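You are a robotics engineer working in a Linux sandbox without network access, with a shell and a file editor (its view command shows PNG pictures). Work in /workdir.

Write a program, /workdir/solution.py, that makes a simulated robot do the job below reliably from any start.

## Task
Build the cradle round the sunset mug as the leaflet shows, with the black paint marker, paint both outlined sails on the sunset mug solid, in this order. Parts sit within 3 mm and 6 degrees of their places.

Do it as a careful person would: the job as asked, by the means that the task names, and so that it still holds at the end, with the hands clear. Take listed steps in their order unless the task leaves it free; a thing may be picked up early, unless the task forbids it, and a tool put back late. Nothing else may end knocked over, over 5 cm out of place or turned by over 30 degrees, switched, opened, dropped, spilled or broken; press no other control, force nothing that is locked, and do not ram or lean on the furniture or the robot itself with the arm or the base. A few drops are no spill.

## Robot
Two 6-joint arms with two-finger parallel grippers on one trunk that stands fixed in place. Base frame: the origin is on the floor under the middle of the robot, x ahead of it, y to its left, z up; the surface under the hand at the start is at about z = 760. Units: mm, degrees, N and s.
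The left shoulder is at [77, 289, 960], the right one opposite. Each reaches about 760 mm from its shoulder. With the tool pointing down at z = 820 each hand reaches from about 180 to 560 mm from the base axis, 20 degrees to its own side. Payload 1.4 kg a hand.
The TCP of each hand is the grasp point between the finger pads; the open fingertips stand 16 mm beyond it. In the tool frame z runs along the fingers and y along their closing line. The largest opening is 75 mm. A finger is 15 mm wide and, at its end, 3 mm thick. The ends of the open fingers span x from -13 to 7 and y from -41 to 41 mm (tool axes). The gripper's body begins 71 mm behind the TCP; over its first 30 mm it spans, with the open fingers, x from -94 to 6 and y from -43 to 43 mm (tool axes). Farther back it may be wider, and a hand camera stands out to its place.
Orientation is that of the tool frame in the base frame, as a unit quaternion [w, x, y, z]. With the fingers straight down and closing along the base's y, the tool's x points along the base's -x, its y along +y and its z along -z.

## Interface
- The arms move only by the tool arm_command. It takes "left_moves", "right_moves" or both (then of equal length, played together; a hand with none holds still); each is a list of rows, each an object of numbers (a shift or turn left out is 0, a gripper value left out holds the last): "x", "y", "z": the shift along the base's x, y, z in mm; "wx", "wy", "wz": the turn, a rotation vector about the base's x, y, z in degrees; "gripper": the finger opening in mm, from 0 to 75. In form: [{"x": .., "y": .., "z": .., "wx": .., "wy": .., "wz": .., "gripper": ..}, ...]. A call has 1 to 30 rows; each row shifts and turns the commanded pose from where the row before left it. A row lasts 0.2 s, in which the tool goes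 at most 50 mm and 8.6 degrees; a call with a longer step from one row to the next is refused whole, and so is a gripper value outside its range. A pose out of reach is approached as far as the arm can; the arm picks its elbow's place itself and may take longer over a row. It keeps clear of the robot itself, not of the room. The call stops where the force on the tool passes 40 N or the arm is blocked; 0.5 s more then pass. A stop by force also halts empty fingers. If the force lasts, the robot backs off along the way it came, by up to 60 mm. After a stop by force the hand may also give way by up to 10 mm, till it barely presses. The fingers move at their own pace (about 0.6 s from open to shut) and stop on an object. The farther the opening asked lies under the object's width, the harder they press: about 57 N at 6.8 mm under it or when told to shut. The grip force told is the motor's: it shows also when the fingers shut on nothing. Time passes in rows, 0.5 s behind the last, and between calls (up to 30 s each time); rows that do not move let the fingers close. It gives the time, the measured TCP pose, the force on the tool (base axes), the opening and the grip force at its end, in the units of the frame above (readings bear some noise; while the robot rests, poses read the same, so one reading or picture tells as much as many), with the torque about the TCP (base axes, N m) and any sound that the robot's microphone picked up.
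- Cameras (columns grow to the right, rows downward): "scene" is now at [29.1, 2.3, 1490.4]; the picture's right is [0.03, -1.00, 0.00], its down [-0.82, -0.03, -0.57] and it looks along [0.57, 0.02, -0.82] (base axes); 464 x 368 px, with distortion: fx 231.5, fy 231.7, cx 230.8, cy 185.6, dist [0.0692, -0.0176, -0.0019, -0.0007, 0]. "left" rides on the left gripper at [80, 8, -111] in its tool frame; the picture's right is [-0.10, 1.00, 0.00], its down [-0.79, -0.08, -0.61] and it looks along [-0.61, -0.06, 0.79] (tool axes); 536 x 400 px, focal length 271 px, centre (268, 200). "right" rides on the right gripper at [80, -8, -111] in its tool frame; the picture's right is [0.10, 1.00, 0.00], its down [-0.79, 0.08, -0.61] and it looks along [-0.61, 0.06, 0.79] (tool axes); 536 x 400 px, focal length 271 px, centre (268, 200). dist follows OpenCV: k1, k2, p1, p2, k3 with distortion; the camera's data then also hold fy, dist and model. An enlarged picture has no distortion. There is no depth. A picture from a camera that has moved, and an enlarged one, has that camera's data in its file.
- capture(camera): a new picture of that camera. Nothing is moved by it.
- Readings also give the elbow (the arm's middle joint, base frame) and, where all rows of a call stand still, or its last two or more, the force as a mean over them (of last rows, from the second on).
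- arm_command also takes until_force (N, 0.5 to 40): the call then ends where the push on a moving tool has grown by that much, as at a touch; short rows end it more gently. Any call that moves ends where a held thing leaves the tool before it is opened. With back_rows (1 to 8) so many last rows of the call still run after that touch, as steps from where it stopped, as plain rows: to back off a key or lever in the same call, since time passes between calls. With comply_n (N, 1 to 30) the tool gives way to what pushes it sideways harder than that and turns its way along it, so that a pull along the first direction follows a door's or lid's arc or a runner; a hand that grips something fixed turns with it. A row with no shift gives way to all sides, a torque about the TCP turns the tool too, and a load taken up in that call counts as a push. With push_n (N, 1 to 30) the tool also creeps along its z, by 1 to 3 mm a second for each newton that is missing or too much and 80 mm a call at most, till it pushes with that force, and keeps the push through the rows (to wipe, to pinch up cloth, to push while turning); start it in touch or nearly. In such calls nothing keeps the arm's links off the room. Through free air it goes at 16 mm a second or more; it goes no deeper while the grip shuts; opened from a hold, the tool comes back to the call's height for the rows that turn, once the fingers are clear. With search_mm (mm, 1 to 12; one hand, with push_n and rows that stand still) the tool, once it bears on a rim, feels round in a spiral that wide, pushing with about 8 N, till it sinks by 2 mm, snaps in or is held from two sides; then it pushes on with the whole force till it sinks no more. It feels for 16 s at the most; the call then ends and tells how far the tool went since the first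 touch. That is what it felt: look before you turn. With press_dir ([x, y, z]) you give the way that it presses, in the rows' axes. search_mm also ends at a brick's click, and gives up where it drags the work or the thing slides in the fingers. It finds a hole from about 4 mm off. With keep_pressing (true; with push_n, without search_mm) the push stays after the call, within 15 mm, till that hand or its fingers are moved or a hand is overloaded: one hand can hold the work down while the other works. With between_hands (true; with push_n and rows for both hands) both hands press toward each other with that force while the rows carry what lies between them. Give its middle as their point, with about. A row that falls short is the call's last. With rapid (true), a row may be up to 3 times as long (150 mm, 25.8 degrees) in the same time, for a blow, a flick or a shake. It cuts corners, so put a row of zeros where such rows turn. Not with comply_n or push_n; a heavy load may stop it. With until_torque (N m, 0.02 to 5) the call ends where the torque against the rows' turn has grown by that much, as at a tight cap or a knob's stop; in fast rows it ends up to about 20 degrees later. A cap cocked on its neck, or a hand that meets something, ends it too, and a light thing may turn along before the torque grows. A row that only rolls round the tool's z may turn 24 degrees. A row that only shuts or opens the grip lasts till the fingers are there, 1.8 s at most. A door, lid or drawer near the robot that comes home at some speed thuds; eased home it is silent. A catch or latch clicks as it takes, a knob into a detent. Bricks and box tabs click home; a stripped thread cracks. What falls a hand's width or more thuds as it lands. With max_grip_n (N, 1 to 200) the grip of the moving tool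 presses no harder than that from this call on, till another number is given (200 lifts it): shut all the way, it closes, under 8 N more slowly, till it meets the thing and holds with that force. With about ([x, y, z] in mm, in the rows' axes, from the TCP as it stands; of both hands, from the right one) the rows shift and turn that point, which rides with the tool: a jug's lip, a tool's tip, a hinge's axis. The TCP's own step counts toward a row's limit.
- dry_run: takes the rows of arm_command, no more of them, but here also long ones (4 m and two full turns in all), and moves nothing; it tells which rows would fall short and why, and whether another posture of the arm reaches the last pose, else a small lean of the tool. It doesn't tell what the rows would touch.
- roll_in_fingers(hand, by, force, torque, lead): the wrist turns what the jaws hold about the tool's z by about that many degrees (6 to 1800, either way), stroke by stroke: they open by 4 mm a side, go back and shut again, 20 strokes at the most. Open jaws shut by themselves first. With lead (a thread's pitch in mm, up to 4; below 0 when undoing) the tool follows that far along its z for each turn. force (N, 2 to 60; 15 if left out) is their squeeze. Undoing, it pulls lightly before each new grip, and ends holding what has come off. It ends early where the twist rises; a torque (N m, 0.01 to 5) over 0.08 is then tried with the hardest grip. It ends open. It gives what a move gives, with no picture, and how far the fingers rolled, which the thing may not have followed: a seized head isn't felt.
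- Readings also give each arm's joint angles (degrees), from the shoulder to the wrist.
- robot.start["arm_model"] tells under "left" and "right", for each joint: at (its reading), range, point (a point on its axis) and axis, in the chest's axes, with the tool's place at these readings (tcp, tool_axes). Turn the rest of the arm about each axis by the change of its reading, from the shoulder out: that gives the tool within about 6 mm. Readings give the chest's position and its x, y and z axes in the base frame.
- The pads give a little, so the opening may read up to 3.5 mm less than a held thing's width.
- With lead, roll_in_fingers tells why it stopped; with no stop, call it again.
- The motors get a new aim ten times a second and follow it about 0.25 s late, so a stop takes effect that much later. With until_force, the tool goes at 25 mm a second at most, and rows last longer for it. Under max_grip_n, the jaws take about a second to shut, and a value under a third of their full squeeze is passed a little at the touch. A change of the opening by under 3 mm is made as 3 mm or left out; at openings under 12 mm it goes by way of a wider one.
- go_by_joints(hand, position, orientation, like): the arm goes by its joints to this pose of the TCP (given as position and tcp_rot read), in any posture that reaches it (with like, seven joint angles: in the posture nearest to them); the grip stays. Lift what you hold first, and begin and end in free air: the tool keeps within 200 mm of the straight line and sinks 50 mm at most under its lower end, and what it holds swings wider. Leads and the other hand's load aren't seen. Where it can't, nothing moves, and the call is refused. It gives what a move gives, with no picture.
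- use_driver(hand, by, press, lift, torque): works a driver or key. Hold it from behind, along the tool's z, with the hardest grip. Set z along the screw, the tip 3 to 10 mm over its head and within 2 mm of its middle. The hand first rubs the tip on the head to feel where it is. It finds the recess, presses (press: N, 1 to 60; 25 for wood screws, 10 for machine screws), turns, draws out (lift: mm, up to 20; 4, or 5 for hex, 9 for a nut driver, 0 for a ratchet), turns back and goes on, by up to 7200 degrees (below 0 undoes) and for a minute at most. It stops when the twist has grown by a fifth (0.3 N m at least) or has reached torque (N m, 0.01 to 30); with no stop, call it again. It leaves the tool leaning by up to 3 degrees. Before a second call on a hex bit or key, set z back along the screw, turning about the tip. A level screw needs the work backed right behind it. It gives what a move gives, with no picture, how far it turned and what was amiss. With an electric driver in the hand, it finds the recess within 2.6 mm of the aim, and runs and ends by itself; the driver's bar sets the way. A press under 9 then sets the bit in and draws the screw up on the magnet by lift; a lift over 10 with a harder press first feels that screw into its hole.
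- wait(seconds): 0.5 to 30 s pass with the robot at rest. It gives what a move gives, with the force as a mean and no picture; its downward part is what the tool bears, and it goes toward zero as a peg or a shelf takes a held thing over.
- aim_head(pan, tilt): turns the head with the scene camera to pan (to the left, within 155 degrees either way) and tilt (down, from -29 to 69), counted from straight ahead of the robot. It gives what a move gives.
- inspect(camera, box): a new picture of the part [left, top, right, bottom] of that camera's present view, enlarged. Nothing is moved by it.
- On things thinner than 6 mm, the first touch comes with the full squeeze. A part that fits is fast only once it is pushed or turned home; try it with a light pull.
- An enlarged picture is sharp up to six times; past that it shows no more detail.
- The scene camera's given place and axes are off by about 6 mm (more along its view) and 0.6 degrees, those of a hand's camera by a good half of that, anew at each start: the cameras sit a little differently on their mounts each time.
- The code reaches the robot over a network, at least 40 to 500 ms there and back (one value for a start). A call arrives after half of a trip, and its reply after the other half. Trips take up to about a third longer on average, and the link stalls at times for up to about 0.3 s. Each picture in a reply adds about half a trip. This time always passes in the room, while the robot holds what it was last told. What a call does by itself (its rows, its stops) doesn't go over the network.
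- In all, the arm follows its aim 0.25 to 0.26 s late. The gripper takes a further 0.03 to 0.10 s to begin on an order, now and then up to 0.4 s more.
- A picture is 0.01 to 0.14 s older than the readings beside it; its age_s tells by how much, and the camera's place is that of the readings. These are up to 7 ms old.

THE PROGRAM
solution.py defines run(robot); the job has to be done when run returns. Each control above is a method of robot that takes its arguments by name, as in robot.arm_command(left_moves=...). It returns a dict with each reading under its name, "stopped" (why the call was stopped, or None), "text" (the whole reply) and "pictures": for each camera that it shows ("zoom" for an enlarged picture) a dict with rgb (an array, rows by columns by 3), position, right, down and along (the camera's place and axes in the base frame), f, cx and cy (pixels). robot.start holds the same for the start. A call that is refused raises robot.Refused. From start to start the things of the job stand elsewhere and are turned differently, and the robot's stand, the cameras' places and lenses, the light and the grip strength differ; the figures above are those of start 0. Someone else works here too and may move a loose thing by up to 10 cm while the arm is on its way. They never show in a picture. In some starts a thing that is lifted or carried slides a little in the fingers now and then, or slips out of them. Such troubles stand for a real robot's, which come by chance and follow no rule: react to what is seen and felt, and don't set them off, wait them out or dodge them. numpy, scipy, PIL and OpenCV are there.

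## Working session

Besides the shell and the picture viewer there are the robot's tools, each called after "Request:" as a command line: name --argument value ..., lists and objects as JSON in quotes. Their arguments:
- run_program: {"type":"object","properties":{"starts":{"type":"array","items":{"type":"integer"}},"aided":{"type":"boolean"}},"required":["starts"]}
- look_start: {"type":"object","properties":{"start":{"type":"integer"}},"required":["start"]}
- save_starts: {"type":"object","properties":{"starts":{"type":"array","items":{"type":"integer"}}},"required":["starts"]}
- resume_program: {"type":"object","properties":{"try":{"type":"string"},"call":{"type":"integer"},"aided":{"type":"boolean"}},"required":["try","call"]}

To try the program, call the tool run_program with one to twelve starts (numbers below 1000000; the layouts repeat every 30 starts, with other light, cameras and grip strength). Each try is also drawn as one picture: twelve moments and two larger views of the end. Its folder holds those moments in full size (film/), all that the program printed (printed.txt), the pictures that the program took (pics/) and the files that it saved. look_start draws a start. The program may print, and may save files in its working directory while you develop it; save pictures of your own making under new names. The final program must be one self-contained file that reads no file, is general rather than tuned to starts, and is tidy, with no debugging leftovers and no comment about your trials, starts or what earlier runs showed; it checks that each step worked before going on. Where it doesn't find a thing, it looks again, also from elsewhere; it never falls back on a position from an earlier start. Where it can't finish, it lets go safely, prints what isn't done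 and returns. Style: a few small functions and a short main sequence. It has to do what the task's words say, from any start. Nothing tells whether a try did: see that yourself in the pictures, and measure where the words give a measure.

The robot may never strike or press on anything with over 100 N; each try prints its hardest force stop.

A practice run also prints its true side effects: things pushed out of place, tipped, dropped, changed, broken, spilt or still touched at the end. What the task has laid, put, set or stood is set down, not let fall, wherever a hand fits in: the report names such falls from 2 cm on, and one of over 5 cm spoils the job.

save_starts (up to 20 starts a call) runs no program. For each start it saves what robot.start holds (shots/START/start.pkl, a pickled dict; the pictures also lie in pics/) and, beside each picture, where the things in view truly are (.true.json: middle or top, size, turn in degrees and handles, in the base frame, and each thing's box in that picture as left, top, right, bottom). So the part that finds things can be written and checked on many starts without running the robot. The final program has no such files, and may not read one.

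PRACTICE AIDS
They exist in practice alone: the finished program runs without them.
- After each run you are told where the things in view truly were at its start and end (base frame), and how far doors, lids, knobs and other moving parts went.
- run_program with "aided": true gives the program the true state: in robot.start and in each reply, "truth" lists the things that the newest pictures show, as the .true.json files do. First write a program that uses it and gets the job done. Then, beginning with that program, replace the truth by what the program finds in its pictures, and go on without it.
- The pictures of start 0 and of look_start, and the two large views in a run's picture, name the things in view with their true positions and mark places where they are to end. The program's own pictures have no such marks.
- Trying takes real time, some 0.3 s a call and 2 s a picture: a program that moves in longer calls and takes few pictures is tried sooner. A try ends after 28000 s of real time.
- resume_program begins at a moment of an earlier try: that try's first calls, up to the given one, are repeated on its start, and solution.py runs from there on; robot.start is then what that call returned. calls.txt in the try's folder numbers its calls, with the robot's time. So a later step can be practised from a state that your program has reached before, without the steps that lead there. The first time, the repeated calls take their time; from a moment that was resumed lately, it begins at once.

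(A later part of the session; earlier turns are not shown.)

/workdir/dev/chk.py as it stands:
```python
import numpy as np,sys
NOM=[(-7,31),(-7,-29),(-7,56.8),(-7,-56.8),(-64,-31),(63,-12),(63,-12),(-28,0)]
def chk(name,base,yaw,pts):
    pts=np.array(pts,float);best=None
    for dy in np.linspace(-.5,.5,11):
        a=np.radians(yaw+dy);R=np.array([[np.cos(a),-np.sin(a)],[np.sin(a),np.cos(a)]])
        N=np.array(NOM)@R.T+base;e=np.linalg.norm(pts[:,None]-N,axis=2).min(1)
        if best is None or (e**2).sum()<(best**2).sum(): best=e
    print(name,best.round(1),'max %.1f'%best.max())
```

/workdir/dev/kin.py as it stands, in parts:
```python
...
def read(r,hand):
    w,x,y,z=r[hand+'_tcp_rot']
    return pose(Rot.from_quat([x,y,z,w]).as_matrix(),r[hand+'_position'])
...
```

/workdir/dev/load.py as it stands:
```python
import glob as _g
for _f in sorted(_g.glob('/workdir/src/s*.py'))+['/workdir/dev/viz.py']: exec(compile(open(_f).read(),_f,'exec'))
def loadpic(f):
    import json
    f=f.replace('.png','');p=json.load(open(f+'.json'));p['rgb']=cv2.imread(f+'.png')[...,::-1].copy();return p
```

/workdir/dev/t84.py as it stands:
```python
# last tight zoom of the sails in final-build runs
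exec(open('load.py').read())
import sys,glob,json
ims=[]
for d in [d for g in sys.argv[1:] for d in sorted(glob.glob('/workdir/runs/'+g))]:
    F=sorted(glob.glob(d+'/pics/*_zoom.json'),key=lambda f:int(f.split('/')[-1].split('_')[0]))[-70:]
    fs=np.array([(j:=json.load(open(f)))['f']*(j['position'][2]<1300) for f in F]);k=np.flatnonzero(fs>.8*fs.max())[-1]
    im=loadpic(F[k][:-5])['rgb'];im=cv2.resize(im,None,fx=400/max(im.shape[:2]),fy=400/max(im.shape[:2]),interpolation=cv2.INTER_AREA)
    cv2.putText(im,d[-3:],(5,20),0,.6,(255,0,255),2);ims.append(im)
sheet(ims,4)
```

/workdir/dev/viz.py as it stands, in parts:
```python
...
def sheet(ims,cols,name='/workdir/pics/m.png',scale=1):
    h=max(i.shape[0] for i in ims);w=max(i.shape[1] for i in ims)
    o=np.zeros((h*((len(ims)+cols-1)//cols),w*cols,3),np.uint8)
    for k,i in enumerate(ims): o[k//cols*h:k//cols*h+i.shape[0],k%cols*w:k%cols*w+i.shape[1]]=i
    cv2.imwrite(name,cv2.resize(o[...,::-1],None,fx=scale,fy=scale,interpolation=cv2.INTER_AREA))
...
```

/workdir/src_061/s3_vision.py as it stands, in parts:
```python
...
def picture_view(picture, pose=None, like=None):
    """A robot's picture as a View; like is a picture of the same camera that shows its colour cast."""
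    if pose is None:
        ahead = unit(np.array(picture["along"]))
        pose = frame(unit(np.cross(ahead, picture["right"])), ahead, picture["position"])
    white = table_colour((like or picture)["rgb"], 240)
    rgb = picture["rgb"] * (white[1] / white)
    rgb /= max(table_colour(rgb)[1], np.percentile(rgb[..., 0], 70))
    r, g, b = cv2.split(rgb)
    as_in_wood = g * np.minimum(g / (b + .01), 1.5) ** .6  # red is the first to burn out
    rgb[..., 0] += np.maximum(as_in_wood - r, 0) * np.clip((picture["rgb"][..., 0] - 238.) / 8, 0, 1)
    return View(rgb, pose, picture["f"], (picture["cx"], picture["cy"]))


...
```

View /workdir/pics/m.png

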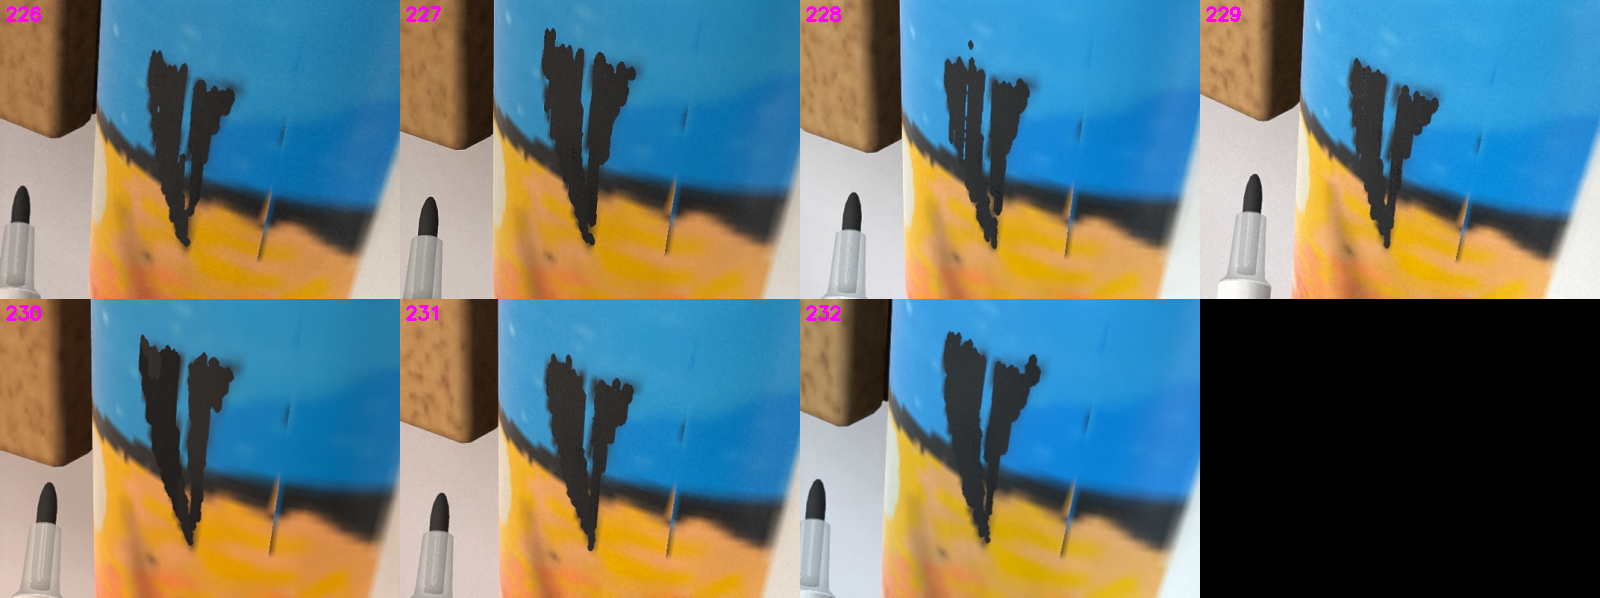

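```bash
cd /workdir/dev && cat t67.py; cat > t99.py <<'E'
exec(open('load.py').read())
import glob,json
d='/workdir/runs/060_start228'
F=sorted(glob.glob(d+'/pics/*_zoom.json'),key=lambda f:int(f.split('/')[-1].split('_')[0]))[-450:]
fs=np.array([(j:=json.load(open(f)))['f']*(j['position'][2]<1300) for f in F]);K=np.flatnonzero(fs>.8*fs[-70:].max())
ims=[]
for k in K[-5:]:
    im=cv2.resize(loadpic(F[k][:-5])['rgb'][40:350,170:330],None,fx=2,fy=2,interpolation=cv2.INTER_CUBIC);cv2.putText(im,F[k].split('/')[-1][:4],(5,20),0,.6,(255,0,255),2);ims.append(im)
print(len(K));sheet(ims,5)
im=loadpic(F[K[-1]][:-5])['rgb'].astype(float);b=(im[...,2]/255)**2.2;lo,hi=np.median(b[130:150,265:285]),np.median(b[100:180,150:180])
a=((b-lo)/(hi-lo)).clip(0,1);a[a<.04]=0
print('streak px',a[95:215,216:229].sum()+a[160:205,208:216].sum(),'dark px',(a[78:225,190:246]<.5).sum())
E
python t99.py
```

```text
# coverage of the full outlines and spill, from first and last chart pictures
exec(open('load.py').read())
import sys,glob,re
ims=[]
for d in [d for g in sys.argv[1:] for d in sorted(glob.glob(f'../runs/{g}/rec.pkl'))]:
    run=d.split('/')[2];R=pickle.load(open(d,'rb'));L=open(d[:-7]+'log.txt').read().split('\n')
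    B=[l for l in L if ' bare ' in l]
    if not B: continue
    O=[l for l in L if ' outline ' in l][0];ints=lambda l:np.array(re.findall(r'-?\d+',l.split('[')[-1]),int)
    arms,b,_,_=snap(sorted(glob.glob(f'../runs/{run}/snap*[0-9].pkl'))[-1]);arm=arms[1]
    def chart(l):
        c=int(l.split()[0]);r=[r for r in R if r['call']<c][-1];v=picture_view(picat(run,c),r['cam'],arm.lens)
        im=sample(cv2.GaussianBlur(v.image,(0,0),.7),v.project(apply(r['seen'],on_mug(np.dstack(np.indices(CHART_SIZE)[::-1])))));k=np.ptp(im,axis=2);return k/np.median(k),im
    (c0,i0),(c1,i1)=chart(O),chart(B[-1]);z=np.zeros(CHART_SIZE,np.uint8);tr=z.copy();p=[]
    for r in R:
        if r['down']: p.append((r['nib'][2],41*np.arctan2(*r['nib'][:2])))
        elif p: cv2.polylines(tr,[on_chart(p)],False,1,14);p=[]
    painted=np.where(c0>.3,c1<.45*c0,np.roll(tr,ints(B[-1]),(1,0))>0)
    M=[cv2.fillPoly(z.copy(),[on_chart(s+ints(O)/10)],1) for s in SAILS];dist=cv2.distanceTransform(np.uint8(sum(M)==0),cv2.DIST_L2,5)/10
    pp=cv2.morphologyEx(np.uint8(painted),cv2.MORPH_OPEN,disc(2))>0
    print(run,'area',[m.sum()//100 for m in M][0],'cover',np.array([(painted*m).sum()/m.sum() for m in M]),'spill mm2 >0,.5,1,1.5,2',np.array([(pp&(dist>t)).sum()/100 for t in (0,.5,1,1.5,2)]).round(1),'max %.1f'%dist[pp].max())
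    for i in (i0,i1)[bool(ims):]:
        im=cv2.resize((i*190).clip(0,255).astype(np.uint8),None,fx=1.2,fy=1.2);cv2.polylines(im,[np.int32(on_chart(s+ints(O)/10)*1.2) for s in SAILS],True,(255,0,255));cv2.putText(im,run,(5,15),0,.5,(255,255,0));ims.append(im)
sheet(ims,3)
14
streak px 103.42769291185502 dark px 6974
```

View /workdir/pics/m.png

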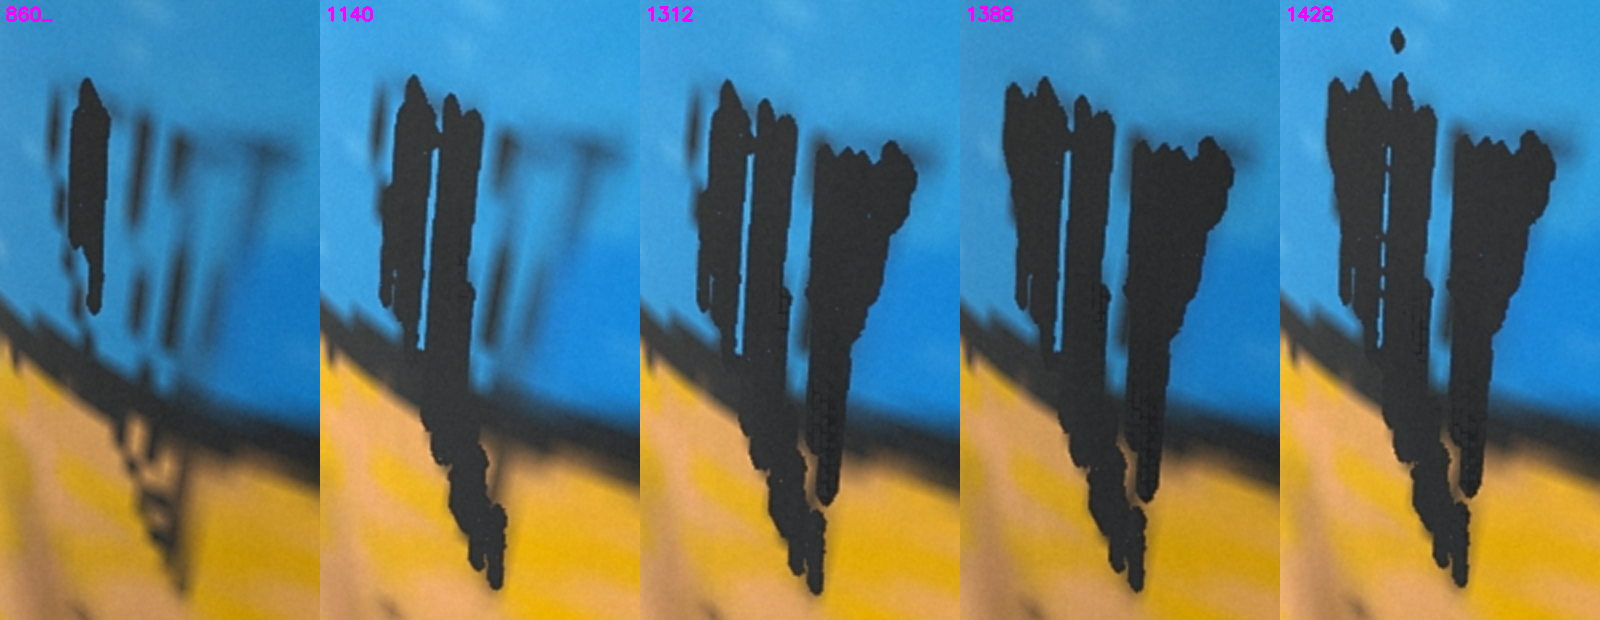

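Request:
run_program --starts '[225,233,234,235,236,237,238,239]'

```text
start 225: the simulator could not run this start; take another

start 233: the simulator could not run this start; take another

start 234: the simulator could not run this start; take another

start 235: the simulator could not run this start; take another

start 236: the simulator could not run this start; take another

start 237: the simulator could not run this start; take another

start 238: the simulator could not run this start; take another

start 239: the simulator could not run this start; take another
```

```bash
cd /workdir; df -h /workdir /tmp | cat; free -m; ls -d runs/06*; du -sh runs; for d in runs/061*; do echo $d; ls $d | head -5; tail -2 $d/calls.txt; tail -2 $d/printed.txt; done 2>&1 | head -40; ps aux --sort=-rss | head -5 | cut -c1-160; md5sum solution.py
```

```text
Filesystem      Size  Used Avail Use% Mounted on
/dev/vda        252G   21G   61G  26% /
/dev/vda        252G   21G   61G  26% /
               total        used        free      shared  buff/cache   available
Mem:            3984         408        3194          13         677        3576
Swap:              0           0           0
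runs/060_start225
runs/060_start226
runs/060_start227
runs/060_start228
runs/060_start229
runs/060_start230
runs/060_start231
runs/060_start232
19G	runs
runs/061*
ls: cannot access 'runs/061*': No such file or directory
tail: cannot open 'runs/061*/calls.txt' for reading: No such file or directory
tail: cannot open 'runs/061*/printed.txt' for reading: No such file or directory
USER       PID %CPU %MEM    VSZ   RSS TTY      STAT START   TIME COMMAND
root         1  0.8  0.3  66608 14232 ?        S<Ll Jan03  12:28 /process_api --firecracker-init --addr 0.0.0.0:2024 --max-ws-buffer-size 32768 --block-local-co
agent     7569  0.0  0.1   7112  4228 ?        R    20:58   0:00 ps aux --sort=-rss
agent     7571  0.0  0.0   7696  3380 ?        S    20:58   0:00 cut -c1-160
a046301c20bc3a132721c2a1438226fb  solution.py
```

Request:
run_program --starts '[240,242,243,244]'

```text
start 240: the program ran to its end; ended at 1700 s after 1168 calls; force stops 0; side effects: none; picture: runs/062_start240/film.png
truly, at the start (base frame, mm): vee block middle [410.0, 102.0, 792.0], turned -88.0 degrees; vee block middle [462.0, 103.0, 792.0], turned -88.0 degrees; stop peg middle [438.0, 25.0, 802.0], turned -88.0 degrees; stop peg middle [439.0, -19.0, 802.0], turned -88.0 degrees; stop peg middle [440.0, -63.0, 802.0], turned -88.0 degrees; hand rest middle [393.0, 14.0, 803.0], turned -161.0 degrees; cork pad middle [368.0, 264.0, 772.0], turned -18.0 degrees; sunset mug middle [590.0, -165.0, 792.0], turned -83.0 degrees; black paint marker middle [454.0, -217.0, 766.0], turned 144.0 degrees; hair dryer middle [553.0, 405.0, 789.0], turned -152.0 degrees; cradle base middle [575.0, -355.0, 771.0], turned -90.0 degrees; hair dryer switch middle [598.0, 396.0,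 805.0], slid to -0.0 (shut 0.0, open 16.0); small ware board middle [436.0, 85.0, 770.0], turned -88.0 degrees; cap of the black marker middle [482.0, -535.0, 766.0], turned -64.0 degrees
truly, at the end (base frame, mm): vee block middle [404.0, -256.0, 795.0], turned -180.0 degrees; vee block middle [404.0, -316.0, 795.0], turned 0.0 degrees; stop peg middle [404.0, -345.0, 805.0], turned -119.0 degrees; stop peg middle [403.0, -231.0, 805.0], turned 69.0 degrees; stop peg middle [347.0, -319.0, 805.0], turned -53.0 degrees; hand rest middle [474.0, -298.0, 806.0], turned -180.0 degrees; cork pad middle [474.0, -298.0, 842.0], turned 1.0 degrees; sunset mug middle [383.0, -287.0, 844.0], turned 0.0 degrees; black paint marker middle [344.0, -512.0, 766.0], turned -30.0 degrees; cap of the black marker middle [482.0, -535.0, 766.0], turned -64.0 degrees; test tile middle [480.0, -690.0, 763.0], turned -82.0 degrees; cradle base middle [411.0, -288.0, 771.0], turned 0.0 degrees; hair dryer middle [553.0, 405.0, 789.0], turned -152.0 degrees; sponge middle [460.0, -850.0, 776.0]
truly, parts that move: hair dryer switch slides from 0 (shut) to 16 (open) mm: -0 at the start, -0 to -0 on the way, -0 at the end; wheel head turns from 0 (shut) to 360 (open) degrees: -0 at the start, -0 to -0 on the way, -0 at the end; nib of the black marker slides from 0 (shut) to 3 (open) mm: -0 at the start, -0 to -0 on the way, -0 at the end
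The cradle is built and both sails are painted solid.

start 242: the program ran to its end; ended at 2794 s after 1554 calls; force stops 0; side effects: none; picture: runs/062_start242/film.png
truly, at the start (base frame, mm): vee block middle [468.0, 191.0, 792.0], turned -92.0 degrees; vee block middle [520.0, 189.0, 792.0], turned -92.0 degrees; stop peg middle [492.0, 112.0, 802.0], turned -92.0 degrees; stop peg middle [490.0, 68.0, 802.0], turned -92.0 degrees; stop peg middle [489.0, 24.0, 802.0], turned -92.0 degrees; hand rest middle [496.0, 267.0, 803.0], turned -92.0 degrees; cork pad middle [568.0, 87.0, 773.0], turned -28.0 degrees; sunset mug middle [640.0, -65.0, 792.0], turned -83.0 degrees; black paint marker middle [504.0, -156.0, 766.0], turned 165.0 degrees; hair dryer middle [603.0, 505.0, 789.0], turned -152.0 degrees; cradle base middle [625.0, -255.0, 771.0], turned -90.0 degrees; small ware board middle [493.0, 172.0, 770.0], turned -92.0 degrees
truly, at the end (base frame, mm): vee block middle [387.0, -270.0, 795.0], turned 177.0 degrees; vee block middle [384.0, -330.0, 795.0], turned -3.0 degrees; stop peg middle [382.0, -358.0, 805.0], turned -158.0 degrees; stop peg middle [388.0, -245.0, 805.0], turned 10.0 degrees; stop peg middle [327.0, -329.0, 805.0], turned -120.0 degrees; hand rest middle [454.0, -317.0, 806.0], turned -3.0 degrees; cork pad middle [454.0, -316.0, 842.0], turned -2.0 degrees; sunset mug middle [364.0, -301.0, 844.0], turned -3.0 degrees; black paint marker middle [336.0, -525.0, 766.0], turned 150.0 degrees; cradle base middle [392.0, -301.0, 771.0], turned -3.0 degrees; test tile middle [530.0, -590.0, 763.0], turned -82.0 degrees; sponge middle [510.0, -750.0, 776.0]
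truly, parts that move: wheel head turns from 0 (shut) to 360 (open) degrees: -0 at the start, -0 to -0 on the way, -0 at the end; nib of the black marker slides from 0 (shut) to 3 (open) mm: -0 at the start, -0 to -0 on the way, -0 at the end; hair dryer switch slides from 0 (shut) to 16 (open) mm: -0 at the start, -0 to -0 on the way, -0 at the end
Trying again: the left arm stopped in row 24 (left hand): the held thing left the tool; the commanded pose is now the measured one
The cradle is built and both sails are painted solid.

start 243: the program ran to its end; ended at 2293 s after 1323 calls; force stops 0; side effects: none; picture: runs/062_start243/film.png
truly, at the start (base frame, mm): vee block middle [419.0, 188.0, 792.0], turned -90.0 degrees; vee block middle [471.0, 188.0, 792.0], turned -90.0 degrees; stop peg middle [445.0, 110.0, 802.0], turned -90.0 degrees; stop peg middle [445.0, 66.0, 802.0], turned -90.0 degrees; stop peg middle [445.0, 22.0, 802.0], turned -90.0 degrees; hand rest middle [518.0, 319.0, 796.0], turned 158.0 degrees; cork pad middle [385.0, 376.0, 771.0], turned 96.0 degrees; sunset mug middle [590.0, -65.0, 792.0], turned -83.0 degrees; black paint marker middle [420.0, -164.0, 766.0], turned 157.0 degrees; small ware board middle [445.0, 170.0, 770.0], turned -90.0 degrees; wheel head middle [615.0, 250.0, 816.0], turned to 0.2 degrees (shut 0.0, open 360.0); banding wheel middle [615.0, 250.0, 780.0], turned -90.0 degrees; cradle base middle [575.0, -255.0, 771.0], turned -90.0 degrees
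truly, at the end (base frame, mm): vee block middle [401.0, -271.0, 795.0], turned 177.0 degrees; vee block middle [398.0, -331.0, 795.0], turned -3.0 degrees; stop peg middle [395.0, -358.0, 805.0], turned -27.0 degrees; stop peg middle [401.0, -245.0, 805.0], turned 49.0 degrees; stop peg middle [340.0, -329.0, 805.0], turned 178.0 degrees; hand rest middle [468.0, -317.0, 806.0], turned -4.0 degrees; cork pad middle [468.0, -317.0, 842.0], turned 176.0 degrees; sunset mug middle [378.0, -301.0, 844.0], turned -3.0 degrees; black paint marker middle [341.0, -525.0, 766.0], turned -30.0 degrees; test tile middle [480.0, -590.0, 763.0], turned -82.0 degrees; sponge middle [460.0, -750.0, 776.0]; cap of the black marker middle [515.0, -469.0, 766.0], turned -52.0 degrees; hair dryer middle [553.0, 505.0, 789.0], turned -152.0 degrees; cradle base middle [406.0, -302.0, 771.0], turned -3.0 degrees; hair dryer switch middle [598.0, 496.0, 805.0], slid to -0.0 (shut 0.0, open 16.0)
truly, parts that move: wheel head turns from 0 (shut) to 360 (open) degrees: 0.2 at the start, 0.1 to 0.2 on the way, 0.1 at the end; hair dryer switch slides from 0 (shut) to 16 (open) mm: -0 at the start, -0 to -0 on the way, -0 at the end; nib of the black marker slides from 0 (shut) to 3 (open) mm: -0 at the start, -0 to 0.1 on the way, -0 at the end
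Trying again: the vee block does not sit right
Trying again: the cork pad is not seen where it should be
The cradle is built and both sails are painted solid.

start 244: the program ran to its end; ended at 2532 s after 1391 calls; force stops 0; side effects: none; picture: runs/062_start244/film.png
truly, at the start (base frame, mm): vee block middle [469.0, 188.0, 792.0], turned -90.0 degrees; vee block middle [521.0, 188.0, 792.0], turned -90.0 degrees; stop peg middle [495.0, 110.0, 802.0], turned -90.0 degrees; stop peg middle [495.0, 66.0, 802.0], turned -90.0 degrees; stop peg middle [495.0, 22.0, 802.0], turned -90.0 degrees; hand rest middle [428.0, 378.0, 793.0], turned -167.0 degrees; cork pad middle [569.0, 99.0, 773.0], turned 4.0 degrees; sunset mug middle [640.0, -65.0, 792.0], turned -83.0 degrees; black paint marker middle [497.0, -99.0, 766.0], turned 164.0 degrees; small ware board middle [495.0, 170.0, 770.0], turned -90.0 degrees; cradle base middle [625.0, -255.0, 771.0], turned -90.0 degrees; hair dryer middle [603.0, 505.0, 789.0], turned -152.0 degrees; hair dryer switch middle [648.0, 496.0, 805.0], slid to -0.0 (shut 0.0, open 16.0)
truly, at the end (base frame, mm): vee block middle [391.0, -257.0, 795.0], turned 176.0 degrees; vee block middle [388.0, -317.0, 795.0], turned -4.0 degrees; stop peg middle [386.0, -346.0, 805.0], turned 50.0 degrees; stop peg middle [393.0, -232.0, 805.0], turned -145.0 degrees; stop peg middle [330.0, -316.0, 805.0], turned -127.0 degrees; hand rest middle [459.0, -306.0, 806.0], turned 176.0 degrees; cork pad middle [458.0, -306.0, 842.0], turned -4.0 degrees; sunset mug middle [368.0, -287.0, 844.0], turned -4.0 degrees; black paint marker middle [322.0, -514.0, 766.0], turned -30.0 degrees; cradle base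 middle [397.0, -289.0, 771.0], turned -4.0 degrees; test tile middle [530.0, -590.0, 763.0], turned -82.0 degrees; sponge middle [510.0, -750.0, 776.0]
truly, parts that move: hair dryer switch slides from 0 (shut) to 16 (open) mm: -0 at the start, -0 to -0 on the way, -0 at the end; wheel head turns from 0 (shut) to 360 (open) degrees: -0 at the start, -0 to -0 on the way, -0 at the end; nib of the black marker slides from 0 (shut) to 3 (open) mm: -0 at the start, -0 to -0 on the way, -0 at the end
Trying again: the cork pad is not seen where it should be
The cradle is built and both sails are painted solid.
```

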